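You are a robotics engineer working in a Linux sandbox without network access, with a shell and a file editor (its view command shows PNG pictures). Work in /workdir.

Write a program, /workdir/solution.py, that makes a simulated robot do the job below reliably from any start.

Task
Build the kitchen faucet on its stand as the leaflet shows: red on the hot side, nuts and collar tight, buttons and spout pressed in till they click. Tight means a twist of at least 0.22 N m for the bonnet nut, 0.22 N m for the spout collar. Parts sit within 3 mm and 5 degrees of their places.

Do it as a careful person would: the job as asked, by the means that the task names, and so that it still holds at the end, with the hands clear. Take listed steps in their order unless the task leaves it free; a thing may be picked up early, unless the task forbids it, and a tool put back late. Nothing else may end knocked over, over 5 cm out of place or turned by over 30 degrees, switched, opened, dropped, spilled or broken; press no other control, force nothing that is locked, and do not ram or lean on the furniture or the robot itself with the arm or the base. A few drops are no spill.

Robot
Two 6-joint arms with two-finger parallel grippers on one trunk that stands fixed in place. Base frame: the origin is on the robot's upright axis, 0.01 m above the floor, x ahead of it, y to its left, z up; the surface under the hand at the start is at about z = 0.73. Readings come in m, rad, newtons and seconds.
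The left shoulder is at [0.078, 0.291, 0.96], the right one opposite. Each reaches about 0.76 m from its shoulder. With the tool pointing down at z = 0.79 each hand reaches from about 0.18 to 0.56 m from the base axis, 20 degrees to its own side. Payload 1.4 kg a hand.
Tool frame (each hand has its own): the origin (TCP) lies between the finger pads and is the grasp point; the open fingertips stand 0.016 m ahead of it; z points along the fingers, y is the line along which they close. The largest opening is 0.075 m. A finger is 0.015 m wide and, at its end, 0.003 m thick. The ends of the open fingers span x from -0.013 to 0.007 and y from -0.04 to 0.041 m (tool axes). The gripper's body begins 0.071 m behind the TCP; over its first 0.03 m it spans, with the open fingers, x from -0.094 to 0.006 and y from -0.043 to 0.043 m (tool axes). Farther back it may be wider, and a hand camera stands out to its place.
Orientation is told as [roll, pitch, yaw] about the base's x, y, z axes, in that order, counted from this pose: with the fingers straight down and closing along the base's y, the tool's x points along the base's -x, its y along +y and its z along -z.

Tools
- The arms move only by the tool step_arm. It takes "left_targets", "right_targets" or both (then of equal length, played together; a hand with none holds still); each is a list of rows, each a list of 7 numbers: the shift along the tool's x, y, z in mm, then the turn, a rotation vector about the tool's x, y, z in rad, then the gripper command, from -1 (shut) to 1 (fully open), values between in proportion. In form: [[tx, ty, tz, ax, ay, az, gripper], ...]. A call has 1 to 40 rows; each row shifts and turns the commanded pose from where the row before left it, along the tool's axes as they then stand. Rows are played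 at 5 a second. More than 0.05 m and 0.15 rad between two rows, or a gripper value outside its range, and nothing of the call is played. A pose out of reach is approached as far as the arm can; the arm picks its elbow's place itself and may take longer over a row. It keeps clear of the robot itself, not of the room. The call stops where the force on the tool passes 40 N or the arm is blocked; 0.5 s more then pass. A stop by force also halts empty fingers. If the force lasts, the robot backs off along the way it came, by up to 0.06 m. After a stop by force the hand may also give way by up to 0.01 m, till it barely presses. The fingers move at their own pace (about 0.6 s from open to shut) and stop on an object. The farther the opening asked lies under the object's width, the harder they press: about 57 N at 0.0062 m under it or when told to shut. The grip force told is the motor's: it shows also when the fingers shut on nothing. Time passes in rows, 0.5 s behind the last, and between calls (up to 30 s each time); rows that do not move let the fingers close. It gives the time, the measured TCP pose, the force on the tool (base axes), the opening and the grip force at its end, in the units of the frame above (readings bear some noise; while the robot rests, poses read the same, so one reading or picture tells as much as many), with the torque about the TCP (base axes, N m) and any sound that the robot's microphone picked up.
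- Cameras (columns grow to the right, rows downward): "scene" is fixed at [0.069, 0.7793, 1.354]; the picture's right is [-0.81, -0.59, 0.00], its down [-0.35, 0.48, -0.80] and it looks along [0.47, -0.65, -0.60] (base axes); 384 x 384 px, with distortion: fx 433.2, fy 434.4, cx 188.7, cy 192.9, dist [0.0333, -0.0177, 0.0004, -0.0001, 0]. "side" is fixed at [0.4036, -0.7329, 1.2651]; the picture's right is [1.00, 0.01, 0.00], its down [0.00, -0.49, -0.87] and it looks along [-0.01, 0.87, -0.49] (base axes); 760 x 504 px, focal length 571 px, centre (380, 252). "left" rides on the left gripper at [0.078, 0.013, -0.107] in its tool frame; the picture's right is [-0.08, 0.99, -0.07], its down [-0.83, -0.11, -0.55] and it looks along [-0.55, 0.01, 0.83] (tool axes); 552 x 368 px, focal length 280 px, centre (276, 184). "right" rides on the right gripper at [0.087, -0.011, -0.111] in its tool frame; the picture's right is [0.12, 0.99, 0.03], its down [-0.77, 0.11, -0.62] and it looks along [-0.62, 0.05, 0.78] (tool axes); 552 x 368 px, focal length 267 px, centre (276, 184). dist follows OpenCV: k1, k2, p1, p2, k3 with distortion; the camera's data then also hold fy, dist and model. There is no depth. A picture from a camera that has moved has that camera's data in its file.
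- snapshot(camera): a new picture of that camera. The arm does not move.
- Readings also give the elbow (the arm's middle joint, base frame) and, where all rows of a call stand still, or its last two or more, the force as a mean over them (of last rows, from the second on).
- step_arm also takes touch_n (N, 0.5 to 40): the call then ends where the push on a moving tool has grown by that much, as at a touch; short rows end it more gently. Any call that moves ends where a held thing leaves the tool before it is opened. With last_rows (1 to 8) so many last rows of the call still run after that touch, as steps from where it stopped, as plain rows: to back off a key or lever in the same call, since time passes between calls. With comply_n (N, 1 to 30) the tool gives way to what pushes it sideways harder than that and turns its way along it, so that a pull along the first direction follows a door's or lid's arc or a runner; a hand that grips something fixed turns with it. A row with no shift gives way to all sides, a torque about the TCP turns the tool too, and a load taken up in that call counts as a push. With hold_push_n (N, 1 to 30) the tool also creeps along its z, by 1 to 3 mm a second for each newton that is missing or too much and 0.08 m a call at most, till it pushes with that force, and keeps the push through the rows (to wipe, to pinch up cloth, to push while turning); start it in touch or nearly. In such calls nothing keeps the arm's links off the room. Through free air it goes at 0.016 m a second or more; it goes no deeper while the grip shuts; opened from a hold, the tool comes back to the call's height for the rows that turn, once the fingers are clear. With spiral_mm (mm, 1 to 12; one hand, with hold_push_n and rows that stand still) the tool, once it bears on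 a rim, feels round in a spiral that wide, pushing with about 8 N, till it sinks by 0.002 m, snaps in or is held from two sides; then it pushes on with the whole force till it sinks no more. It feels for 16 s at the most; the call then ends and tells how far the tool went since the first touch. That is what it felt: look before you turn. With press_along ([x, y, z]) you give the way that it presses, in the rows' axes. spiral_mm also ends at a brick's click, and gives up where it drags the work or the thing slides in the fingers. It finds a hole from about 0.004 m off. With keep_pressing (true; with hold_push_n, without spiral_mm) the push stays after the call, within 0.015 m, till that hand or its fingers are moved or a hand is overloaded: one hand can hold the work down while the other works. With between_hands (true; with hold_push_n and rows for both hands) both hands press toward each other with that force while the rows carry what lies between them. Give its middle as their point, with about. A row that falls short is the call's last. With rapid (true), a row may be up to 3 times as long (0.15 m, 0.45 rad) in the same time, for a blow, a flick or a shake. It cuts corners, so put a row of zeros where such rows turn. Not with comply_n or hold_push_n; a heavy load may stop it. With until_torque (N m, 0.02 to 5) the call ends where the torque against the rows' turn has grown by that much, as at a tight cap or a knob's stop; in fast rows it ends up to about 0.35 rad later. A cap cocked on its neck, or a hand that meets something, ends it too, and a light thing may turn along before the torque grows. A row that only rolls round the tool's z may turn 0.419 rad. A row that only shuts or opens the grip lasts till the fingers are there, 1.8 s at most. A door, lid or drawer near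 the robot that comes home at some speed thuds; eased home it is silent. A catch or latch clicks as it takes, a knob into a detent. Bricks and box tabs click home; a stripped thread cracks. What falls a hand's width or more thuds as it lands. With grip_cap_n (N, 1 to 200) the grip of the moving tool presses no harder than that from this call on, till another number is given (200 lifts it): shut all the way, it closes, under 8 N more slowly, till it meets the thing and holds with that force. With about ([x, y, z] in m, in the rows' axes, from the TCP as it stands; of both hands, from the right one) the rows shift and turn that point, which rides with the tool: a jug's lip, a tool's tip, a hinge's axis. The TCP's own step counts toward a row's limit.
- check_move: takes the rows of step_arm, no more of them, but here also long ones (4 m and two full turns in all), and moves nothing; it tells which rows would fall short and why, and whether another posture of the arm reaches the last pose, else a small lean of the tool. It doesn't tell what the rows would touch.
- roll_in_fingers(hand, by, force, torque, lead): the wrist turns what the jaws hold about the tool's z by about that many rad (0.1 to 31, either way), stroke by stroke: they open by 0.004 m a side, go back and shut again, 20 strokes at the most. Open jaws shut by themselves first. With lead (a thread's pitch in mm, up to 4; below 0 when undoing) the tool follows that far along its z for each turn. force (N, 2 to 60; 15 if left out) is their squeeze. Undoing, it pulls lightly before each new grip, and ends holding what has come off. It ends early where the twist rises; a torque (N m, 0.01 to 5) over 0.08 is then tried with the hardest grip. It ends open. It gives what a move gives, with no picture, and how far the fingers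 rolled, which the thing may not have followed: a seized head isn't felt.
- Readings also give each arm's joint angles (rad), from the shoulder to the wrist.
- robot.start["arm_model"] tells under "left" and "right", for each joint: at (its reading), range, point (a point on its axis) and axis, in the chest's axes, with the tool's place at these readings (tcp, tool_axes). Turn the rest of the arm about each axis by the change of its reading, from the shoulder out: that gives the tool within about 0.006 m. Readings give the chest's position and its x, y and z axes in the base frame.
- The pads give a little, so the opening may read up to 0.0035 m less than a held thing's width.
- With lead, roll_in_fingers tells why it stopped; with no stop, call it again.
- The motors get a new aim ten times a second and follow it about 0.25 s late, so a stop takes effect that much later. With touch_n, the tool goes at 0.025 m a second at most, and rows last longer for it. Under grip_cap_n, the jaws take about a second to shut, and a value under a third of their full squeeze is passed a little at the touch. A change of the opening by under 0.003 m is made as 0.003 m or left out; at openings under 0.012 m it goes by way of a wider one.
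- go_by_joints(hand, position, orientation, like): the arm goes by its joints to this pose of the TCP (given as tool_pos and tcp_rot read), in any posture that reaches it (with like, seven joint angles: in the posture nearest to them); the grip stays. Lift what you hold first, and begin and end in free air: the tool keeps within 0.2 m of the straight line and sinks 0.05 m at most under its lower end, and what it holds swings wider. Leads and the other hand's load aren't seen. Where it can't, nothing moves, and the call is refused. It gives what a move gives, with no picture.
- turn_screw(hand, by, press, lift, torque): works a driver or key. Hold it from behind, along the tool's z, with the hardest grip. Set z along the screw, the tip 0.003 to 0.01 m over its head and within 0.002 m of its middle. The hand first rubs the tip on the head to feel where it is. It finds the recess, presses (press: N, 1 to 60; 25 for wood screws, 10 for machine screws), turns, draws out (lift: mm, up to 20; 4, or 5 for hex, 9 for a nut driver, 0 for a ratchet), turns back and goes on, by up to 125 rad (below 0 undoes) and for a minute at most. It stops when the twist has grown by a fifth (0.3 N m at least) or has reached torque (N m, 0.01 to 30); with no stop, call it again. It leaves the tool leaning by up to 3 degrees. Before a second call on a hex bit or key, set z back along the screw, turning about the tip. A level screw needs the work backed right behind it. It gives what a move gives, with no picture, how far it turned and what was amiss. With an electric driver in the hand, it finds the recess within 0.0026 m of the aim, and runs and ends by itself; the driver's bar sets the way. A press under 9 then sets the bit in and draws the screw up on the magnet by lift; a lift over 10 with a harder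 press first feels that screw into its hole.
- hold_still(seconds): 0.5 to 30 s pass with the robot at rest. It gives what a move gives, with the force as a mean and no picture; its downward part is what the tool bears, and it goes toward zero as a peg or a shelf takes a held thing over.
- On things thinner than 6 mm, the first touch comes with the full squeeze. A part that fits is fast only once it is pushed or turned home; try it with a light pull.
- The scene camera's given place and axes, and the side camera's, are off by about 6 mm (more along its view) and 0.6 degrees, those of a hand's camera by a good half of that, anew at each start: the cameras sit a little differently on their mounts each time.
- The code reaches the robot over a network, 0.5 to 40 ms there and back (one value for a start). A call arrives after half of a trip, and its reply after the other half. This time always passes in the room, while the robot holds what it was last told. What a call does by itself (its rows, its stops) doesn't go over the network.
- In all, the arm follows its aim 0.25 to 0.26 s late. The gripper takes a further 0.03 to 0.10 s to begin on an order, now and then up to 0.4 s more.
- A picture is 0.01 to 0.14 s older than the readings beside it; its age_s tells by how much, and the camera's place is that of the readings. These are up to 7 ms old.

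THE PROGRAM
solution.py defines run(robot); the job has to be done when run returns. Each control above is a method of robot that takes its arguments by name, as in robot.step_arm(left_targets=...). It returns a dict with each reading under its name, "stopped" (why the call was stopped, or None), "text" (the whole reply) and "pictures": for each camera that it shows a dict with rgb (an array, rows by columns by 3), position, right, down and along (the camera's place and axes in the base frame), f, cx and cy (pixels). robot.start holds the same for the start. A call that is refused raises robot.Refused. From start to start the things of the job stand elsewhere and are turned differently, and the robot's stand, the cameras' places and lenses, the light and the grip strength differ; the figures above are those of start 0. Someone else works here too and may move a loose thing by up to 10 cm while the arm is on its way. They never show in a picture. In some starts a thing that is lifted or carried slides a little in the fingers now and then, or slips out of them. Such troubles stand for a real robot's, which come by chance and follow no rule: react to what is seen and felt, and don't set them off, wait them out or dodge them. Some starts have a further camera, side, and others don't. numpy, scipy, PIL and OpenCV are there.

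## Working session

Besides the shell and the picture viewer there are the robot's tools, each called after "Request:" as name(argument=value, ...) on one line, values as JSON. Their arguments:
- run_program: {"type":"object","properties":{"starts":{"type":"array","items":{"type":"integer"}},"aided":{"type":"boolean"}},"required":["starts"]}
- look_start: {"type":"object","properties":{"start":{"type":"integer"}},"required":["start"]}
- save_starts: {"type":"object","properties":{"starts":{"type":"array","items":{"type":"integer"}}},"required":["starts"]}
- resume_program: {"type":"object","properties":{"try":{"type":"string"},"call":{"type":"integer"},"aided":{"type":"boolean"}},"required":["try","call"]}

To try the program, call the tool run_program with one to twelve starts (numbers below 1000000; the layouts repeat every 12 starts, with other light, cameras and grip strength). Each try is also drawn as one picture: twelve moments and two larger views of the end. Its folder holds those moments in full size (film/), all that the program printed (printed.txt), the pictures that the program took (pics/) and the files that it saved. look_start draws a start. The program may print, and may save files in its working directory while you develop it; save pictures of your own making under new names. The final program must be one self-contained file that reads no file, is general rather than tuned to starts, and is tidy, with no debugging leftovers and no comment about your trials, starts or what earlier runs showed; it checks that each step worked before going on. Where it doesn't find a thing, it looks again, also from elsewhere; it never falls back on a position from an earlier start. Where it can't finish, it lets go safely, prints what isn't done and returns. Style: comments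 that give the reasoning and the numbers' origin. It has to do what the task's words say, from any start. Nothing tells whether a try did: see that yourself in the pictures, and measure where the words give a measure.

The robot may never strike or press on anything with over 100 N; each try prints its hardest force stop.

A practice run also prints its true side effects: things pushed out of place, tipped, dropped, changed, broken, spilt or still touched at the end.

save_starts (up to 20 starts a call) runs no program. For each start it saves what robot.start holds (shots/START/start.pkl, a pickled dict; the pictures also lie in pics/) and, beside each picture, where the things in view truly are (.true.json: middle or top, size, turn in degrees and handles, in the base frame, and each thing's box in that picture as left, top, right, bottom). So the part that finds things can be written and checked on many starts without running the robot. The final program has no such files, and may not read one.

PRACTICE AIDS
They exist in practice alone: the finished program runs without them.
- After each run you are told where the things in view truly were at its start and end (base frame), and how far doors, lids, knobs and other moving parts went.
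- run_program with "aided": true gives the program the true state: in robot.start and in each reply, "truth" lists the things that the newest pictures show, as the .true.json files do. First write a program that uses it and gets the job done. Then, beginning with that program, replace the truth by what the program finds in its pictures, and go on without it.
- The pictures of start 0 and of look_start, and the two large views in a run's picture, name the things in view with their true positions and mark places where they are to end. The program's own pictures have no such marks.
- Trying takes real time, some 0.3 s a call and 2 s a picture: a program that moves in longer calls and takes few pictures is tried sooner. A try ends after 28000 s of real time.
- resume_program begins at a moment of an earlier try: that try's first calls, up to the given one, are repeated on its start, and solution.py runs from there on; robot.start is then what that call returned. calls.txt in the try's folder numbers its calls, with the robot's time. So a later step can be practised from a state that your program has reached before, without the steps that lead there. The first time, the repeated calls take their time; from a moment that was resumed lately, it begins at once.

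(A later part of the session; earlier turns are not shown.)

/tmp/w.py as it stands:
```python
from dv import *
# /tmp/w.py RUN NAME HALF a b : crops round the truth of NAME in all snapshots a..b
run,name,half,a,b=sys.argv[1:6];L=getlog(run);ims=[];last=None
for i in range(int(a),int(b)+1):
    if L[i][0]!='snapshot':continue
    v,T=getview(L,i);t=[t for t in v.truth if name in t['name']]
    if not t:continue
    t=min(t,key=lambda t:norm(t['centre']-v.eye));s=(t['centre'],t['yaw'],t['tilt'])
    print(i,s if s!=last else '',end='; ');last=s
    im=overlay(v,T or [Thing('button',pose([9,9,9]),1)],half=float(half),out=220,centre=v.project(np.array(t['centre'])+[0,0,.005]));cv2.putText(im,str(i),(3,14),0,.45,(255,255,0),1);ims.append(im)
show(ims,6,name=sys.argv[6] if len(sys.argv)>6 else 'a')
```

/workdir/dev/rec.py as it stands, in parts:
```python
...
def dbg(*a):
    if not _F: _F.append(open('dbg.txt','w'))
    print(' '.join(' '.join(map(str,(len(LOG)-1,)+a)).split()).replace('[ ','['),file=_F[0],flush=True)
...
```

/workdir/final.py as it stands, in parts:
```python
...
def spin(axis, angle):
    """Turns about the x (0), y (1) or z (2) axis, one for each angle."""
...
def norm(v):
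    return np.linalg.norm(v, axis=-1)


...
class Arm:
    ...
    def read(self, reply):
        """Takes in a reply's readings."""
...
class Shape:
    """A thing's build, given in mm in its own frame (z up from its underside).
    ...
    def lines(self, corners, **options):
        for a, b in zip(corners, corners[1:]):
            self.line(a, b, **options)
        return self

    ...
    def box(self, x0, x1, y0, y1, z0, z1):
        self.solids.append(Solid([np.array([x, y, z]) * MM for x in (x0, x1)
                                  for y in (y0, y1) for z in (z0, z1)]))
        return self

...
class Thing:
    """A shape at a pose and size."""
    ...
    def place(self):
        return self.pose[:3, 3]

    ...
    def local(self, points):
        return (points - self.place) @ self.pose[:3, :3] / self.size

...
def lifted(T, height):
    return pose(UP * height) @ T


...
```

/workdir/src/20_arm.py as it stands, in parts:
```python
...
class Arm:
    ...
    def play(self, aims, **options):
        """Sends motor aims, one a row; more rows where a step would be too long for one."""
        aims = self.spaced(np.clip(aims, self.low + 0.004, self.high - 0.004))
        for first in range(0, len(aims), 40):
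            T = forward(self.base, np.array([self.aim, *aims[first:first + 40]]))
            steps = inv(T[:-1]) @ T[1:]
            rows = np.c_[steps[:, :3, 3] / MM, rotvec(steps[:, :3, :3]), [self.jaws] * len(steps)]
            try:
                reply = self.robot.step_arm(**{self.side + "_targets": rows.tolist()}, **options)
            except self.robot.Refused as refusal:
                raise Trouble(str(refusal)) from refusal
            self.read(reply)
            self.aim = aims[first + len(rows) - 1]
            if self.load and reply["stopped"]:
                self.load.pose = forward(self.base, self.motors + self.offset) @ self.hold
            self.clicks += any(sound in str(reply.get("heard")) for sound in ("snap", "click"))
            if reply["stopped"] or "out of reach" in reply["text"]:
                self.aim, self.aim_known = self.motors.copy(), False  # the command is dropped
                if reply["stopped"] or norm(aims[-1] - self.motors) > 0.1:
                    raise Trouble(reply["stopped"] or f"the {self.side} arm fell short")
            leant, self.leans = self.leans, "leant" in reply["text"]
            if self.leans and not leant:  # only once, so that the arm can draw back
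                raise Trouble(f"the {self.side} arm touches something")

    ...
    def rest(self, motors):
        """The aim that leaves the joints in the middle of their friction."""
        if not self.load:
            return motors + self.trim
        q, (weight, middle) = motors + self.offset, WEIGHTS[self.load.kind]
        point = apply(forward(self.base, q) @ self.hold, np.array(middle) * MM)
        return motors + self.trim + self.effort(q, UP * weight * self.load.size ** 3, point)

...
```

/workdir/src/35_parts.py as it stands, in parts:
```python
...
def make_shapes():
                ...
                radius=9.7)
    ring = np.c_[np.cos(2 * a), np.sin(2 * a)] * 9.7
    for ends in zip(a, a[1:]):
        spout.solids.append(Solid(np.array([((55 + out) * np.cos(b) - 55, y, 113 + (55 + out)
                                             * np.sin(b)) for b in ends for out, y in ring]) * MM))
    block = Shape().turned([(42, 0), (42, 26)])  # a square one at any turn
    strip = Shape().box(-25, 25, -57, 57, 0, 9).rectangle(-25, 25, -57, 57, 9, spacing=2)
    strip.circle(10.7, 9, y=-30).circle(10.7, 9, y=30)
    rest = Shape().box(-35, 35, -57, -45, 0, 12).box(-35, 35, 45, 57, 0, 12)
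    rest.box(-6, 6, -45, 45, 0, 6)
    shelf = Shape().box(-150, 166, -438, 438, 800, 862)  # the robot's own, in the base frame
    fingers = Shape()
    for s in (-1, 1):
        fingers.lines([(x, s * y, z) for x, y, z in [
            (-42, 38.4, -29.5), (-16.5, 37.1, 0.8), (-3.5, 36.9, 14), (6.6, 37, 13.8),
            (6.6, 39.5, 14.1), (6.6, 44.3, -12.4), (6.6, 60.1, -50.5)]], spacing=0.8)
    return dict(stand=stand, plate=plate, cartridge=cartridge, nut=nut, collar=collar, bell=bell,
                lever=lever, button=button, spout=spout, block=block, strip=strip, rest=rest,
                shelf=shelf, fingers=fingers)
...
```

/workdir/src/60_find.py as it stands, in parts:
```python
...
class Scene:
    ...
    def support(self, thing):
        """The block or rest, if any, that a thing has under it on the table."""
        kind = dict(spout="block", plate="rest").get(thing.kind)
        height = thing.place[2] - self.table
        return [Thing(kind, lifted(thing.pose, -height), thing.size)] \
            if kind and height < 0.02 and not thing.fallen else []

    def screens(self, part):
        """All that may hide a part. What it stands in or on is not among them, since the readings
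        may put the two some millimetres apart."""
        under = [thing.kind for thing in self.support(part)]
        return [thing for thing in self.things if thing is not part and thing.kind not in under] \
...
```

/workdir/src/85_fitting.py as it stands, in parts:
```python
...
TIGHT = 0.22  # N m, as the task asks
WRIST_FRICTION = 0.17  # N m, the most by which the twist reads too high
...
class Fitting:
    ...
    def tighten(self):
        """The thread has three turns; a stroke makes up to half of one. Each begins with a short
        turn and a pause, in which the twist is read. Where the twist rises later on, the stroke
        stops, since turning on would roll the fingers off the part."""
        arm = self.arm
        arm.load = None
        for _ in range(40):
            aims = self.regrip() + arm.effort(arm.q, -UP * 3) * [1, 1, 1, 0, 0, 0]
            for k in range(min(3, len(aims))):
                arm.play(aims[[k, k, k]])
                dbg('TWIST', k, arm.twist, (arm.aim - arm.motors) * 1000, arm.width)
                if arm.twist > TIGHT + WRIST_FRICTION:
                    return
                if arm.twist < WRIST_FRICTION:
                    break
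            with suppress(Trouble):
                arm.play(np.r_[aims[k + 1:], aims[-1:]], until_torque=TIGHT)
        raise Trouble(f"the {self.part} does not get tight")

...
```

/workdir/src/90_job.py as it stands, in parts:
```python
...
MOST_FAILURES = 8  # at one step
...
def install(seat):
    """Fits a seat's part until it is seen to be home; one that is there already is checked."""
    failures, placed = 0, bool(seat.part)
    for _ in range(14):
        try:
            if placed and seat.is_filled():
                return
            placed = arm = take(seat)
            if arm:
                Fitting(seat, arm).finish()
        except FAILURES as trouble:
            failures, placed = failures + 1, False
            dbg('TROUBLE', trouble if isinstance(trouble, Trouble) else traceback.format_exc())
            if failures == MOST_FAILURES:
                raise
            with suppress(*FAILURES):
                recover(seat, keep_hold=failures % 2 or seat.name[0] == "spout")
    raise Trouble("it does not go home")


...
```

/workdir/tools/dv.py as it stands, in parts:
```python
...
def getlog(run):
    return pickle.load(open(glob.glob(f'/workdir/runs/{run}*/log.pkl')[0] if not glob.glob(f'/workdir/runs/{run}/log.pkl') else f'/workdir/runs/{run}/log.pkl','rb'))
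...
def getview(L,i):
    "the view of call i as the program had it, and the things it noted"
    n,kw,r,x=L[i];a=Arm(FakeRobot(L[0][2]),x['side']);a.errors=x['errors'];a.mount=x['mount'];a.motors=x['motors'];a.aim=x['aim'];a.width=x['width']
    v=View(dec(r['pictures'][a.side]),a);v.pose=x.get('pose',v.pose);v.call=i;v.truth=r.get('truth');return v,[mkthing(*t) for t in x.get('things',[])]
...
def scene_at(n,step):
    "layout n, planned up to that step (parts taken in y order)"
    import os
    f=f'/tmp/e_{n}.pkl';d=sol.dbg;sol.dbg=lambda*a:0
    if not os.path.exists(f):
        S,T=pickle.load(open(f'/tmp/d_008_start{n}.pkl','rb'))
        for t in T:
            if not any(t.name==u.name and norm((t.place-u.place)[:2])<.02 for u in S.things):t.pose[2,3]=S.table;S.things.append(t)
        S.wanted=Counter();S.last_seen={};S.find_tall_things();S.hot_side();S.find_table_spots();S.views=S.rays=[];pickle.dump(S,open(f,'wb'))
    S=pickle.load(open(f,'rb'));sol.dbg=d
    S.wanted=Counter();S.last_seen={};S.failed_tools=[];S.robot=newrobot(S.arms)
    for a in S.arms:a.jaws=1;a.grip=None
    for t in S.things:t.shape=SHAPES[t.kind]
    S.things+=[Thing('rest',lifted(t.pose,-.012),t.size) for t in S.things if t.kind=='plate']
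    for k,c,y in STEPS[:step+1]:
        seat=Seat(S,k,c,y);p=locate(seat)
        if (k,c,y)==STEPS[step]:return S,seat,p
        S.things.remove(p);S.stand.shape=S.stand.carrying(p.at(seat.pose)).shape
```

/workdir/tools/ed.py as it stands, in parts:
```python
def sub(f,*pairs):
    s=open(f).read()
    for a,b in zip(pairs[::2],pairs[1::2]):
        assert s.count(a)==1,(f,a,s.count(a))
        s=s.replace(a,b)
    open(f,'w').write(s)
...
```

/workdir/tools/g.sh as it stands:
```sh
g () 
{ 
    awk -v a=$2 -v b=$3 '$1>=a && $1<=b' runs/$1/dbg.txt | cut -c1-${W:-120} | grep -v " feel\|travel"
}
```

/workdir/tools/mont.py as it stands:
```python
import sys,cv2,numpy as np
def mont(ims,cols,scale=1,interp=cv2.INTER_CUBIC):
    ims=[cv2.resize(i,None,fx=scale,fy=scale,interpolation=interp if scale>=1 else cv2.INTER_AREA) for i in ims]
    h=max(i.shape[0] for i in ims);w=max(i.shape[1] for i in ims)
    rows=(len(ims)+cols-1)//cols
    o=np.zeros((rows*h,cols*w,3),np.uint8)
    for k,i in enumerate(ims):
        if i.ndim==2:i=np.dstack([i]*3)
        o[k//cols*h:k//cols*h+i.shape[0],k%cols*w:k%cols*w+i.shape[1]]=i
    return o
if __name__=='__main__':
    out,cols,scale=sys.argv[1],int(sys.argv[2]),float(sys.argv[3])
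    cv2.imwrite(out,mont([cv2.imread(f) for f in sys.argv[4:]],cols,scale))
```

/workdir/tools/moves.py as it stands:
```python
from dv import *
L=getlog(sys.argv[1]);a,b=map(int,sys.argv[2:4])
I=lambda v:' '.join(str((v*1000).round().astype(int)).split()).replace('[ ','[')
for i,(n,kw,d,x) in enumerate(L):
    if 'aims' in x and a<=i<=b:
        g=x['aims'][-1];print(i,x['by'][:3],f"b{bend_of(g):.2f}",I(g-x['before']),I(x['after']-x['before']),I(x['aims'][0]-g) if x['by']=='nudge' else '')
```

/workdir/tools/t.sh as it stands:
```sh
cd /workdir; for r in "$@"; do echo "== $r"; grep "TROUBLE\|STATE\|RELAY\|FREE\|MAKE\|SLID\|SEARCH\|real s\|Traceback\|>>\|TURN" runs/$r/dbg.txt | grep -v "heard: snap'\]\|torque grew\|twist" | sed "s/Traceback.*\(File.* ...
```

View /workdir/v/a.png

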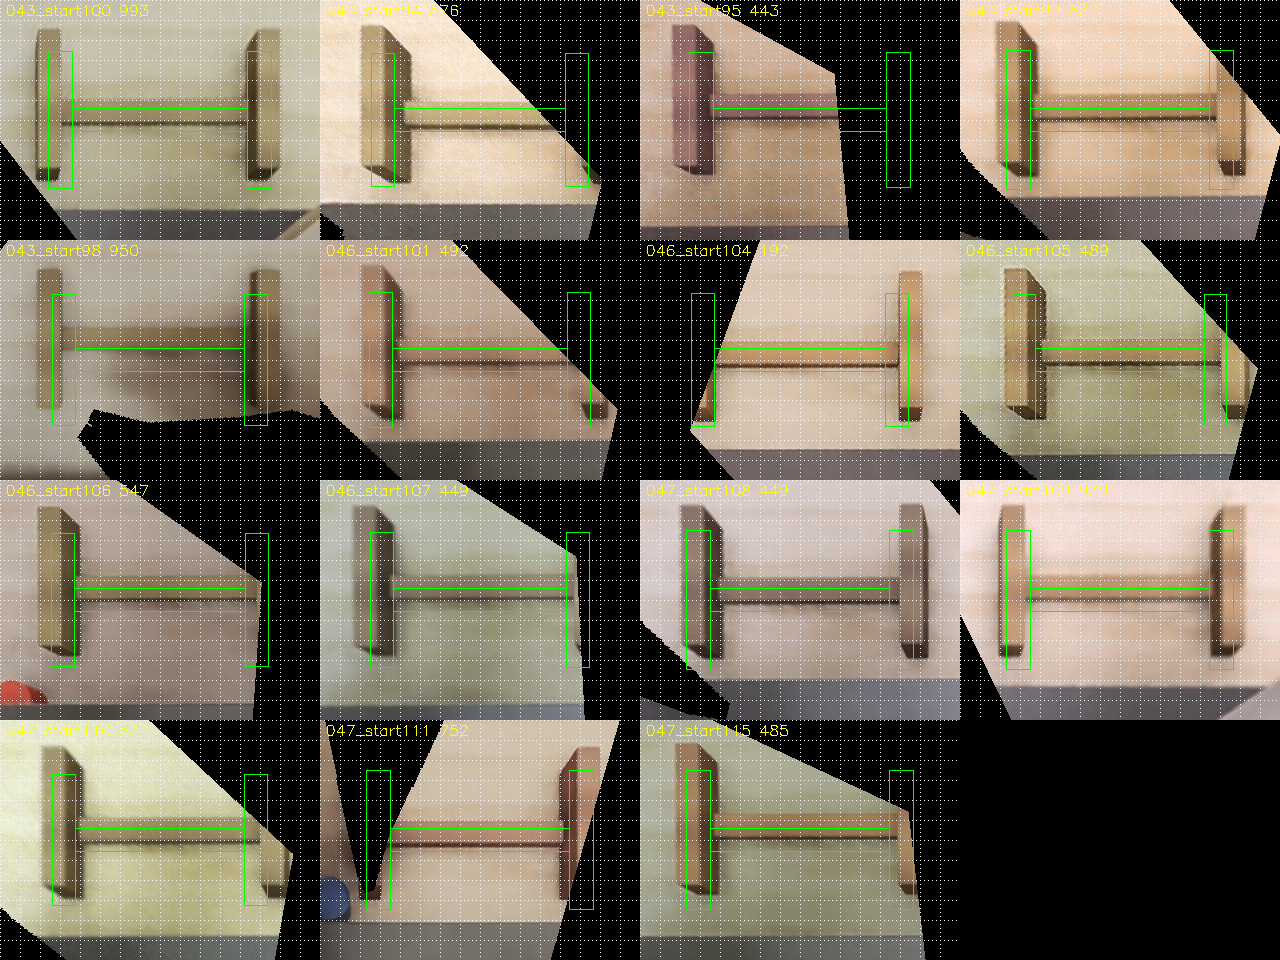

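```bash
cd /workdir && cat > /tmp/e1.py <<'E'
from ed import *
sub('src/35_parts.py','''    rest = Shape().box(-35, 35, -57, -45, 0, 12).box(-35, 35, 45, 57, 0, 12)
    rest.box(-6, 6, -45, 45, 0, 6)
''','''    rest = Shape().box(96, 166, -61, -49, 0, 12).box(96, 166, 49, 61, 0, 12)
    rest.box(125, 137, -49, 49, 0, 6)  # it is fixed beside the stand, so in the stand's frame
''')
sub('src/60_find.py','''        kind = dict(spout="block", plate="rest").get(thing.kind)
        height = thing.place[2] - self.table
        return [Thing(kind, lifted(thing.pose, -height), thing.size)] \\
            if kind and height < 0.02 and not thing.fallen else []
''','''        height = thing.place[2] - self.table
        if thing.kind not in ("spout", "plate") or thing.fallen or height > 0.02:
            return []
        if thing.kind == "spout":
            return [Thing("block", lifted(thing.pose, -height), thing.size)]
        that_side = spin(2, np.pi * (self.stand.local(thing.place)[0] < 0))
        return [Thing("rest", self.stand.pose @ that_side, 1)]
''')
sub('src/20_arm.py','''            self.clicks += any(sound in str(reply.get("heard")) for sound in ("snap", "click"))
''','''            if reply.get("heard"):
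                print(f"Heard: {reply['heard']}.")
                self.clicks += any(sound in str(reply["heard"]) for sound in ("snap", "click"))
''')
sub('src/85_fitting.py','''                if arm.twist > TIGHT + WRIST_FRICTION:
                    return
''','''                if arm.twist > TIGHT + WRIST_FRICTION:
                    print(f"The {self.part} is tight at {arm.twist:.2f} N m.")
                    return
''')
sub('src/90_job.py','''            if failures == MOST_FAILURES:
                raise
''','''            if failures == MOST_FAILURES:
                raise
            print(f"Trying again, since {trouble}.")
''')
sub('tools/dv.py',"S.things+=[Thing('rest',lifted(t.pose,-.012),t.size) for t in S.things if t.kind=='plate']","S.things+=[u for t in S.things if t.kind=='plate' for u in S.support(t)]")
E
PYTHONPATH=tools python3 /tmp/e1.py && tools/build.sh dev/m8.py && cat > /tmp/h.py <<'E'
from dv import *
from collections import Counter
C=Counter()
for r in sys.argv[1:]:
    for e in getlog(r):
        if 'heard' in e[2] or 'heard' in e[2]['text']: C[e[0],repr(e[2].get('heard'))]+=1
print(C)
E
./py /tmp/h.py $(ls runs | grep "^04[34567]"); cat /tmp/pl.py; cat tools/lay.sh
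```

```text
Counter({('step_arm', "'snap'"): 52, ('step_arm', "'thud'"): 4})
from dv import *
import time
n=int(sys.argv[1]);S=scene_at(n,0)[0];out=[];t0=time.time()
def d(*a):
    if a[0]=='PART':
        if a[2]>5 or a[1].kind=='spout':out.append(f'{str(a[1])[-6:]} {a[2]} {a[3] and a[3][0][0]+str(a[3][1])};')
    elif a[0]=='RELAY':out.append(f'[{a[2][0]}{a[3]} {a[4]}+{a[5]}]')
    else:out.append('<'+' '.join(map(str,a))+'>')
sol.dbg=d
def pu(S,arm,part,grip):S.things.remove(part);arm.load=part;arm.grip=grip
def hv(S,arm,place,rise,exact):p=arm.load;p.pose=best_turn(S,arm,p,place,arm.grip,rise,exact)[1]@inv(arm.grip.tool)
def sd(S,arm,place):hv(S,arm,place,.03,False);S.things.append(arm.load);arm.load=None
def sl(S,arm,p,tool,shift):p.pose=pose(shift)@p.pose
def sw(S,arm,p,g,t):p.pose=p.pose@spin(2,t)
sol.pick_up=sol.grasp=pu;sol.set_down=sd;sol.hover=hv;sol.slide=sl;sol.swivel=sw
for k,c,y in STEPS+STEPS[-1:]:
    seat=Seat(S,k,c,y)
    try:
        for _ in range(5):
            arm=take(seat)
            if arm:arm.load=None;break
    except Trouble as e:out.append(str(e))
    if k=='spout':S.things.append(seat.part)
    else:S.stand.shape=S.stand.carrying(Thing(k,seat.pose,S.size)).shape
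print(n,*out,round(time.time()-t0),flush=True)
cd /workdir; export OMP_NUM_THREADS=1 OPENBLAS_NUM_THREADS=1; s=$1; shift
echo ${@:-$(seq 0 11)} | xargs -P2 -n1 ./py $s
```

```bash
cd /workdir && timeout 570 tools/lay.sh /tmp/pl.py 2>&1 | cut -c1-330
```

```text
0 plate 12.5 l-15; bell 7.0 l35; [r25 0.0+0.5] lever 8.4 l5; [l15 0.0+0.9] button 12.3 l0; <FREE 1.2 left 27 [19.8  2.6  0. ] 0.97> spout 6.4 r65; spout 1.6 l10; 52
1 plate 51.2 l45; [l20 5.5+8.9] plate 8.9 l-5; tridge 9.0 l25; [l50 1.3+2.3] nut 14.2 l40; [l40 4.4+0.9] lever inf None; <MAKE WAY 3.8 right 50 -70.0> lever inf None; [r50 1.8+0.7] spout 9.4 r55; spout 3.9 l20; 69
2 plate 10.3 l-10; lever inf None; <MAKE WAY 4.4 right 65 70.0> lever inf None; [r50 1.4+1.0] spout 13.1 r65; spout 1.7 l0; 61
3 plate 8.4 l-5; bell 18.7 l45; [l55 1.0+0.6] button 10.4 l-10; <FREE 1.7 left 17 [ 7.6 34.2  0. ] 1.01> spout 8.9 r60; spout 1.6 l0; 61
4 plate 34.9 r40; [l35 5.5+8.9] plate 8.9 l0; spout 5.1 r55; spout 8.4 l15; 32
5 plate 27.2 l40; [l20 3.0+8.4] plate 8.4 l-10; nut 7.6 l30; [l35 2.0+0.9] bell 11.1 l-10; <FREE 1.4 left 17 [34.6  5.1  0. ] 2.01> lever inf None; [l50 0.7+0.3] spout 4.8 r65; spout 1.5 l5; 63
6 plate 15.9 l-20; [l20 3.0+8.9] plate 8.9 l-10; collar 9.1 l35; [l40 3.0+0.6] bell 6.8 l35; [r35 0.1+0.8] lever 7.7 l35; [l40 0.2+0.3] button inf None; <FREE 3.6 left 27 [ 36.2 -41.4   0. ] 1.06> button 6.1 l30; [l30 0.4+3.0] spout 5.3 r55; spout 1.7 l10; 72
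7 plate inf None; [l35 3.5+8.6] plate 8.6 l-5; bell inf None; [r55 1.8+0.7] bell 6.2 r35; [r-5 0.0+1.0] lever inf None; [l50 3.0+0.6] button 11.7 l35; [l35 3.6+2.9] spout 3.9 r65; spout 2.1 l15; 40
9 plate 9.1 l15; nut 8.3 l35; [l35 2.2+1.3] bell inf None; <MAKE WAY 1.5 right 55 -70.0> bell 12.7 r35; [r50 0.8+0.8] button 6.7 l30; [l35 0.2+2.4] spout 5.2 r55; spout 1.6 l0; 45
8 plate 8.6 l-5; bell inf None; <MAKE WAY 17.7 left 45 70.0> bell 44.7 l55; <FREE 3.2 left 65 [ 0.3 20.   0. ] 0.79> bell 29.1 l50; [l55 2.1+0.6] button 10.4 l-5; <FREE 2.0 left 27 [-18.4   7.9   0. ] 2.03> spout 17.2 l35; spout 1.5 l0; 105
11 plate 43.9 l40; [l25 3.1+8.6] plate 8.6 l-5; bell 10.6 r40; [r15 0.0+0.6] lever 14.4 l40; [l40 0.4+0.2] button 8.9 l35; [l40 0.2+2.9] spout 3.9 r65; spout 1.6 l5; 37
10 plate inf None; [l25 4.9+9.1] plate 9.1 l-10; nut 20.6 l45; [l45 5.3+1.3] bell 8.0 l35; [l40 0.3+0.8] button inf None; <FREE 9.7 left 17 [34.5  5.7  0. ] 0.78> button 7.9 l30; [l30 2.4+2.6] spout 3.3 r65; spout 2.2 l20; 93
```

Request:
run_program(starts=[118,120,123,126,127], aided=true)

```text
start 118: the program ran to its end; ended at 2325 s after 1235 calls; force stops 0; side effects: none; picture: runs/049_start118/film.png
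truly, at the start (base frame, m): deck plate middle [0.626, 0.062, 0.75], turned -87.0 degrees; hot cartridge middle [0.388, 0.062, 0.761], turned 49.0 degrees; trim bell middle [0.466, -0.175, 0.748], turned -134.0 degrees; faucet lever middle [0.337, -0.09, 0.74], turned 119.0 degrees; cold cartridge middle [0.613, 0.445, 0.761], turned 157.0 degrees; trim bell middle [0.568, -0.417, 0.748], turned 80.0 degrees; faucet lever middle [0.322, -0.231, 0.74], turned -171.0 degrees; bonnet nut middle [0.521, 0.344, 0.741], turned -127.0 degrees; hot button middle [0.574, 0.145, 0.737], turned 8.0 degrees; bonnet nut middle [0.714, 0.395, 0.741], turned -109.0 degrees; cold button middle [0.364, 0.206, 0.737], turned 79.0 degrees; spout collar middle [0.508, 0.492, 0.744], turned -73.0 degrees; gooseneck spout middle [0.518, -0.299, 0.819], turned 167.0 degrees
truly, at the end (base frame, m): deck plate middle [0.488, 0.084, 0.778], turned -103.0 degrees; hot cartridge middle [0.511, 0.179, 0.807], turned 77.0 degrees; trim bell middle [0.512, 0.179, 0.799], turned -98.0 degrees; faucet lever middle [0.517, 0.203, 0.823], turned 76.0 degrees; cold cartridge middle [0.467, -0.01, 0.807], turned 77.0 degrees; trim bell middle [0.467, -0.01, 0.799], turned 144.0 degrees; faucet lever middle [0.462, -0.033, 0.823], turned -103.0 degrees; bonnet nut middle [0.511, 0.179, 0.797], turned 85.0 degrees; hot button middle [0.511, 0.179, 0.837], turned 55.0 degrees; bonnet nut middle [0.467, -0.01, 0.797], turned 1.0 degrees; cold button middle [0.467, -0.01, 0.837], turned 35.0 degrees; spout collar middle [0.489, 0.085, 0.796], turned 122.0 degrees; gooseneck spout middle [0.44, 0.097, 0.868], turned -104.0 degrees
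Trying again, since the blue cartridge is turned another way.
Heard: thud.
Trying again, since stopped in row 25 (left hand): the held thing left the tool; the commanded pose is now the measured one.
The nut is tight at 0.57 N m.
The nut is tight at 0.69 N m.
The collar is tight at 0.70 N m.
Trying again, since the lever is not where it was.
Trying again, since the red button is not where it was.
Heard: snap.
Heard: snap.
Heard: snap.
The faucet is built.

start 120: the program ran to its end; ended at 1815 s after 907 calls; force stops 0; side effects: none; picture: runs/049_start120/film.png
truly, at the start (base frame, m): deck plate middle [0.59, 0.141, 0.748], turned -79.0 degrees; hot cartridge middle [0.317, 0.412, 0.761], turned 73.0 degrees; trim bell middle [0.548, -0.077, 0.747], turned -118.0 degrees; faucet lever middle [0.342, 0.079, 0.738], turned 149.0 degrees; cold cartridge middle [0.525, 0.473, 0.761], turned -48.0 degrees; trim bell middle [0.397, -0.263, 0.747], turned 13.0 degrees; faucet lever middle [0.37, -0.053, 0.738], turned 108.0 degrees; bonnet nut middle [0.229, 0.372, 0.739], turned -168.0 degrees; hot button middle [0.532, 0.294, 0.736], turned -15.0 degrees; bonnet nut middle [0.386, 0.131, 0.739], turned -21.0 degrees; cold button middle [0.486, 0.432, 0.736], turned -110.0 degrees; spout collar middle [0.408, 0.361, 0.743], turned -81.0 degrees; gooseneck spout middle [0.637, -0.205, 0.821], turned -173.0 degrees
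truly, at the end (base frame, m): deck plate middle [0.477, 0.143, 0.778], turned -83.0 degrees; hot cartridge middle [0.463, 0.243, 0.808], turned 98.0 degrees; trim bell middle [0.462, 0.243, 0.8], turned -68.0 degrees; faucet lever middle [0.459, 0.268, 0.826], turned 98.0 degrees; cold cartridge middle [0.489, 0.042, 0.808], turned -82.0 degrees; trim bell middle [0.488, 0.041, 0.8], turned 24.0 degrees; faucet lever middle [0.492, 0.016, 0.825], turned -84.0 degrees; bonnet nut middle [0.463, 0.243, 0.798], turned 100.0 degrees; hot button middle [0.463, 0.243, 0.84], turned -113.0 degrees; bonnet nut middle [0.489, 0.042, 0.798], turned -108.0 degrees; cold button middle [0.489, 0.042, 0.84], turned -116.0 degrees; spout collar middle [0.476, 0.142, 0.797], turned -152.0 degrees; gooseneck spout middle [0.423, 0.136, 0.873], turned -83.0 degrees
Trying again, since the nut is not where it was.
The nut is tight at 0.60 N m.
The nut is tight at 0.70 N m.
The collar is tight at 1.25 N m.
Trying again, since the bell is not where it was.
Heard: snap.
Heard: snap.
Heard: snap.
The faucet is built.

start 123: the program ran to its end; ended at 1799 s after 966 calls; force stops 0; side effects: none; picture: runs/049_start123/film.png
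truly, at the start (base frame, m): deck plate middle [0.531, 0.289, 0.752], turned -90.0 degrees; hot cartridge middle [0.607, 0.372, 0.765], turned 170.0 degrees; trim bell middle [0.672, 0.035, 0.751], turned 127.0 degrees; faucet lever middle [0.314, 0.079, 0.742], turned -91.0 degrees; cold cartridge middle [0.43, 0.639, 0.765], turned 96.0 degrees; trim bell middle [0.441, -0.047, 0.751], turned 40.0 degrees; faucet lever middle [0.415, 0.04, 0.742], turned 138.0 degrees; bonnet nut middle [0.342, 0.565, 0.743], turned 118.0 degrees; hot button middle [0.369, 0.496, 0.74], turned -111.0 degrees; bonnet nut middle [0.286, 0.497, 0.743], turned 91.0 degrees; cold button middle [0.461, 0.381, 0.74], turned 54.0 degrees; spout collar middle [0.513, 0.659, 0.747], turned -130.0 degrees; gooseneck spout middle [0.581, -0.045, 0.826], turned -170.0 degrees
truly, at the end (base frame, m): deck plate middle [0.403, 0.294, 0.782], turned 100.0 degrees; hot cartridge middle [0.386, 0.394, 0.813], turned 98.0 degrees; trim bell middle [0.386, 0.394, 0.805], turned -179.0 degrees; faucet lever middle [0.382, 0.419, 0.83], turned 98.0 degrees; cold cartridge middle [0.422, 0.194, 0.813], turned 98.0 degrees; trim bell middle [0.421, 0.194, 0.805], turned 70.0 degrees; faucet lever middle [0.425, 0.169, 0.83], turned -82.0 degrees; bonnet nut middle [0.386, 0.394, 0.802], turned 84.0 degrees; hot button middle [0.386, 0.394, 0.844], turned -114.0 degrees; bonnet nut middle [0.422, 0.194, 0.802], turned 28.0 degrees; cold button middle [0.422, 0.194, 0.844], turned 93.0 degrees; spout collar middle [0.404, 0.294, 0.801], turned 174.0 degrees; gooseneck spout middle [0.351, 0.285, 0.877], turned -80.0 degrees
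The nut is tight at 0.62 N m.
The nut is tight at 0.51 N m.
The collar is tight at 0.70 N m.
Heard: snap.
Heard: snap.
Heard: snap.
The faucet is built.

start 126: the program ran to its end; ended at 1889 s after 961 calls; force stops 0; side effects: none; picture: runs/049_start126/film.png
truly, at the start (base frame, m): deck plate middle [0.603, 0.185, 0.75], turned -83.0 degrees; hot cartridge middle [0.498, 0.541, 0.761], turned -74.0 degrees; trim bell middle [0.593, -0.006, 0.748], turned -61.0 degrees; faucet lever middle [0.527, -0.087, 0.74], turned 110.0 degrees; cold cartridge middle [0.353, 0.611, 0.761], turned 47.0 degrees; trim bell middle [0.409, 0.004, 0.748], turned 49.0 degrees; faucet lever middle [0.447, -0.287, 0.74], turned -91.0 degrees; bonnet nut middle [0.505, 0.349, 0.741], turned 167.0 degrees; hot button middle [0.554, 0.126, 0.738], turned 56.0 degrees; bonnet nut middle [0.355, 0.338, 0.741], turned 152.0 degrees; cold button middle [0.277, 0.36, 0.738], turned -150.0 degrees; spout collar middle [0.627, 0.563, 0.745], turned -63.0 degrees; gooseneck spout middle [0.573, -0.187, 0.818], turned 176.0 degrees
truly, at the end (base frame, m): deck plate middle [0.482, 0.188, 0.778], turned -94.0 degrees; hot cartridge middle [0.49, 0.283, 0.806], turned -96.0 degrees; trim bell middle [0.476, 0.094, 0.799], turned -32.0 degrees; faucet lever middle [0.492, 0.307, 0.822], turned 85.0 degrees; cold cartridge middle [0.477, 0.093, 0.806], turned -95.0 degrees; trim bell middle [0.489, 0.284, 0.799], turned 90.0 degrees; faucet lever middle [0.475, 0.07, 0.822], turned -95.0 degrees; bonnet nut middle [0.49, 0.283, 0.796], turned 139.0 degrees; hot button middle [0.49, 0.283, 0.835], turned 58.0 degrees; bonnet nut middle [0.477, 0.093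, 0.796], turned -163.0 degrees; cold button middle [0.477, 0.093, 0.835], turned 86.0 degrees; spout collar middle [0.483, 0.188, 0.795], turned 11.0 degrees; gooseneck spout middle [0.433, 0.192, 0.866], turned -94.0 degrees
The nut is tight at 0.66 N m.
The nut is tight at 0.74 N m.
The collar is tight at 0.79 N m.
Trying again, since the red button is not where it was.
Heard: snap.
Heard: snap.
Heard: snap.
The faucet is built.

start 127: the program ran to its end; ended at 1776 s after 974 calls; force stops 0; side effects: none; picture: runs/049_start127/film.png
truly, at the start (base frame, m): deck plate middle [0.642, 0.163, 0.748], turned -106.0 degrees; hot cartridge middle [0.305, 0.312, 0.761], turned 32.0 degrees; trim bell middle [0.403, -0.267, 0.747], turned -63.0 degrees; faucet lever middle [0.484, -0.065, 0.738], turned -160.0 degrees; cold cartridge middle [0.417, 0.324, 0.761], turned -42.0 degrees; trim bell middle [0.713, -0.056, 0.747], turned -67.0 degrees; faucet lever middle [0.427, 0.136, 0.738], turned -99.0 degrees; bonnet nut middle [0.507, 0.425, 0.739], turned 148.0 degrees; hot button middle [0.536, 0.507, 0.736], turned 69.0 degrees; bonnet nut middle [0.408, 0.391, 0.739], turned -39.0 degrees; cold button middle [0.677, 0.365, 0.736], turned 146.0 degrees; spout collar middle [0.362, 0.2, 0.743], turned 5.0 degrees; gooseneck spout middle [0.603, -0.183, 0.821], turned 176.0 degrees
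truly, at the end (base frame, m): deck plate middle [0.515, 0.188, 0.778], turned -94.0 degrees; hot cartridge middle [0.522, 0.29, 0.809], turned 86.0 degrees; trim bell middle [0.507, 0.088, 0.801], turned -1.0 degrees; faucet lever middle [0.505, 0.063, 0.826], turned -96.0 degrees; cold cartridge middle [0.507, 0.089, 0.809], turned -96.0 degrees; trim bell middle [0.521, 0.29, 0.801], turned 9.0 degrees; faucet lever middle [0.523, 0.315, 0.826], turned 86.0 degrees; bonnet nut middle [0.522, 0.29, 0.798], turned -50.0 degrees; hot button middle [0.522, 0.29, 0.84], turned 4.0 degrees; bonnet nut middle [0.508, 0.089, 0.798], turned 104.0 degrees; cold button middle [0.507, 0.089, 0.84], turned 52.0 degrees; spout collar middle [0.515, 0.19, 0.797], turned 171.0 degrees; gooseneck spout middle [0.462, 0.193, 0.873], turned -94.0 degrees
The nut is tight at 0.52 N m.
The nut is tight at 0.52 N m.
The collar is tight at 0.75 N m.
Heard: snap.
Trying again, since the blue button is not where it was.
Heard: snap.
Heard: snap.
The faucet is built.
```

```bash
cd /workdir; W=130 tools/t.sh $(ls runs | tail -5) | grep -v "SLID \|SEARCH"
```

```text
== 049_start118
65 #0 65 RELAY [498.9 128.4] left 25 8.9 9.1
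218 #2 221 TROUBLE the blue cartridge is turned another way
337 #3 337 RELAY [428. 360.] left 45 5.3 1.2
353 >> ['heard: thud', 'stopped in row 25 (left hand): the held thing left the tool; the commanded pose is now the measured one']
353 TROUBLE stopped in row 25 (left hand): the held thing left the tool; the commanded pose is now the measured one
644 >> ["left hand out of reach, approached as far as the arm can: row 1 (row 1: the arm can't take that pose from this posture; s
661 #5 758 #6 758 RELAY [428. 344.] left 40 0.3 0.8
811 #7 848 #8 934 #9 939 TROUBLE the lever is not where it was
952 RELAY [364. -200.] right -5 0.0 0.8
1006 #10 1006 FREE 10.8 left 17 [34.5 5.7 0. ] 0.78
1017 TROUBLE the red button is not where it was
1029 FREE 9.9 left 12 [46.6 65. 0. ] 0.76
1044 SLIDE [46.6 65. 0. ] [48.5 63.1 0. ]
1086 #11 1147 #12 1235 real s 2727
== 049_start120
65 #0 106 #1 140 #2 171 #3 180 TROUBLE the nut is not where it was
319 #4 426 #5 530 #6 530 RELAY [300. 184.] right 25 0.0 0.5
584 #7 589 TROUBLE the bell is not where it was
679 #9 679 RELAY [300. 56.] left 15 0.0 0.9
731 #10 731 FREE 1.3 left 27 [5.2 19.3 0. ] 0.97
743 SLIDE [5.2 19.3 0. ] [4.5 19.5 0. ]
907 real s 2074
== 049_start123
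65 #0 118 #1 225 #2 267 #3 362 #4 451 #5 561 #6 561 RELAY [348. 584.] left 55 0.9 0.6
610 #7 643 #8 692 #9 723 #10 775 #11 775 FREE 1.7 left 17 [11.5 16.4 0. ] 1.01
790 SLIDE [11.5 16.4 0. ] [8.7 14.9 0. ]
843 #12 843 MAKE WAY 7.4 right 50 -70.0
966 real s 2106
== 049_start126
65 #0 65 RELAY [478.7 235. ] left 20 3.0 8.8
124 #1 159 #2 195 #3 308 #4 430 #5 430 RELAY [412. 472.] left 40 3.0 0.6
555 #6 555 RELAY [380. -88.] right 35 0.1 0.8
620 #7 655 #8 655 RELAY [380. -72.] left 40 0.2 0.4
710 #9 750 #10 750 FREE 3.6 left 17 [24.5 49.2 0. ] 0.88
755 TROUBLE the red button is not where it was
767 FREE 1.9 left 12 [17.9 -8.9 0. ] 0.91
777 SLIDE [17.9 -8.9 0. ] [23.6 -9.9 0. ]
961 real s 2157
== 049_start127
65 #0 65 RELAY [509.5 239.2] left 35 5.1 8.5
121 #1 156 #2 212 #3 302 #4 412 #5 511 #6 511 RELAY [348. -40.] right 55 2.0 0.7
574 #7 574 RELAY [348. -40.] right -5 0.0 0.9
626 #8 626 RELAY [316. 120.] left 50 3.4 0.8
706 #9 742 #10 780 #11 780 RELAY [348. 376.] left 45 4.9 4.1
790 TROUBLE the blue button is not where it was
803 RELAY [348. 376.] left 35 4.9 4.1
855 #12 974 real s 2058
```

```bash
cd /workdir && cat > /tmp/mv.py <<'E'
from dv import *
# for each "not where it was": the truth of that kind in the view, against the believed place
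for run in sys.argv[1:]:
    L=getlog(run);lines=open(f'/workdir/runs/{run}/dbg.txt').read().split('\n')
    for n,l in enumerate(lines):
        if 'not where it was' in l or 'turned another' in l:
            i=int(l.split()[0]);v,T=getview(L,i);k=T[0].kind
            c=[t for t in v.truth if t['name'].endswith(k)]
            t=min(c,key=lambda t:norm(t['centre']-T[0].middle)) if c else None
            print(run,lines[n-1][:70],'| truth-fit',t and ((t['centre']-T[0].middle)*1000,t['tilt']))
E
./py /tmp/mv.py $(ls runs | grep "^04[679]")
```

```text
046_start101 223 loose nut 0.15 [-0.6 8.3 8.6 0.6 -1.4 -0. ] | truth-fit (array([  3.4, -78.2, -17. ]), 0)
046_start105 717 loose lever 0.10 [2.7 -1. 2.4 0.1 0.5 1.3] | truth-fit (array([-29.1, -67.4, -12.7]), 0)
047_start110 828 loose red button 0.14 [-8.1 8.1 -6.1 -1.4 -0.7 -0. ] | truth-fit (array([ 7.1, -7.1,  4. ]), 0)
047_start111 552 loose bell 0.17 [2.1 -8.8 4.8 -1.3 -2.4 0. ] | truth-fit (array([ 38.8, -30.2, -16.3]), 0)
049_start118 221 loose blue cartridge 0.53 [3.8 1.9 -0.8 -7.1 -11.7 1165.5] | truth-fit (array([-4.9,  0.9,  3.8]), 0)
049_start118 939 loose lever 0.11 [1.7 -2.9 1.9 0.3 0.1 42.8] | truth-fit (array([-61.9,  62.1,  -8.5]), 0)
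049_start118 1017 loose red button 0.26 [0.2 -1.4 1.8 -0.2 -0.5 -0.1] | truth-fit (array([-0.6,  4.9, -9.5]), 0)
049_start120 180 loose nut 0.24 [0.1 5.1 -3.8 1. -5.6 -0.1] | truth-fit (array([-1.2,  0.7,  8.9]), 90)
049_start120 589 loose bell 0.10 [2.1 -3.3 0.9 0.6 -0.7 -0. ] | truth-fit (array([-78.7,  13.8,  -8.3]), 0)
049_start126 755 loose red button 0.12 [1.8 2.1 3.1 0.2 0.4 0. ] | truth-fit (array([ 15.8,  77.4, -10.5]), 0)
049_start127 790 loose blue button 0.36 [-1.6 -1.4 1.4 -1. -4.7 -0. ] | truth-fit (array([  6.5,   1.4, -10.3]), 0)
```

```bash
cd /workdir && . tools/g.sh; g 049_start120 171 215 | cut -c1-130; ./py tools/moves.py 049_start120 174 180 | cut -c1-150; ./py /tmp/w.py 049_start120 nut 90 171 200 a; echo; g 049_start127 780 790 | cut -c1-130;  ./py /tmp/w.py 049_start127 "cold button" 60 780 790 b; echo; g 049_start118 1006 1017 | cut -c1-130;  ./py /tmp/w.py 049_start118 "hot button" 60 1006 1017 c; python3 -c "
import cv2,numpy as np
I=[cv2.imread(f'v/{n}.png') for n in 'abc'];w=max(i.shape[1] for i in I)
cv2.imwrite('v/a.png',np.vstack([np.pad(i,((0,0),(0,w-i.shape[1]),(0,0))) for i in I]))"
```

```text
171 SIDE 0.55 [0.2 -0.8 1.2 26.9 -32.6 -3115.6] ('T', 489, 41, 48, -82.0, 2)
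171 HOME [0.4 -1.3 0. 0.4 0.1 -3120.3]
171 STATE {'n': 3, 'hot': 1}
171 None
171 PART nut 2.8 ('left', 5)
174 loose nut 0.65 [1. 1.9 -1.7 2.1 2. 1. ]
180 loose nut 0.24 [0.1 5.1 -3.8 1. -5.6 -0.1]
180 TROUBLE the nut is not where it was
183 SEARCH [('nut', None)] [236.2 374.2]
193 tried [(np.float64(0.67), 0, 242, 381), (np.float64(0.58), 0, 242, 382), (np.float64(0.5), 0, 158, 364), (np.float64
193 found nut 1.28 [234.5 377.5 753.7]
193 RIGHTING nut 0.1 left 50 0 [412. 456.]
196 loose nut 0.70 [0.1 -1.6 -0.1 -3.5 6.2 -0.1]
201 loose nut 0.61 [0.5 0.7 -1.1 -0.6 0.2 0. ]
201 pick miss [0.9 0.2 -1.3 -0.6 -4.3 0.3]
202 width 0.0372 0.03791642034108777
203 lift [0. 0. 20.] [-0.9 0.5 16.5]
204 held 0.64 [-0. -0.3 0.2 -0.7 7. -1.6]
210 SEARCH [('nut', None)] [415.9 458.9]
175 fol b2.41 [4 96 16 -122 7 1] [2 108 19 -119 4 0] 
176 nud b2.42 [0 -13 0 -9 5 3] [-2 -22 0 -10 5 3] [0 -36 0 -19 20 20]
177 nud b2.42 [3 14 0 0 0 0] [4 21 0 0 0 0] [11 34 0 0 0 0]
178 fol b2.44 [0 94 22 -123 -2 -3] [1 104 30 -126 0 -3] 
179 nud b2.45 [0 0 0 -21 -4 -1] [-1 0 0 -24 -2 -4] [0 0 0 -19 -20 -20]
171 ([0.386, 0.131, 0.739], -21.0, 0); 174 ([0.229, 0.372, 0.739], -168.0, 0); 180 ([0.235, 0.38, 0.749], 120.0, 90); 187 ; 190 ; 193 ; 196 ; 
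780 SIDE 0.50 [-0.8 0.2 0.7 -0.6 -36. 18.2] ('T', 523, 315, 87, 86.0, 1)
780 HOME [-0.5 -0.6 0. -0.2 0.1 19.5]
780 STATE {'n': 11, 'hot': 1}
780 None
780 PART blue button 14.3 ('left', 35)
780 RELAY [348. 376.] left 45 4.9 4.1
783 loose blue button 0.59 [4.7 0.3 1.6 1.1 3.2 -0.1]
790 loose blue button 0.36 [-1.6 -1.4 1.4 -1. -4.7 -0. ]
790 TROUBLE the blue button is not where it was
780 ([0.677, 0.365, 0.736], 146.0, 0); 783 ; 790 ; 
1006 SIDE 0.58 [-0.2 -0.1 1.7 70.1 -15.1 -5.7] ('T', 462, -34, 86, -103.0, 4)
1006 HOME [-0.2 -0.8 0. 1. -0.4 -55.8]
1006 STATE {'n': 10, 'hot': 1}
1006 None
1006 PART red button inf None
1006 FREE 10.8 left 17 [34.5 5.7 0. ] 0.78
1011 loose red button 0.54 [1.5 -0.2 0.9 0.4 0.7 2.4]
1017 loose red button 0.26 [0.2 -1.4 1.8 -0.2 -0.5 -0.1]
1017 TROUBLE the red button is not where it was
1006 ([0.574, 0.145, 0.737], 8.0, 0); 1011 ; 1017 ; 
```

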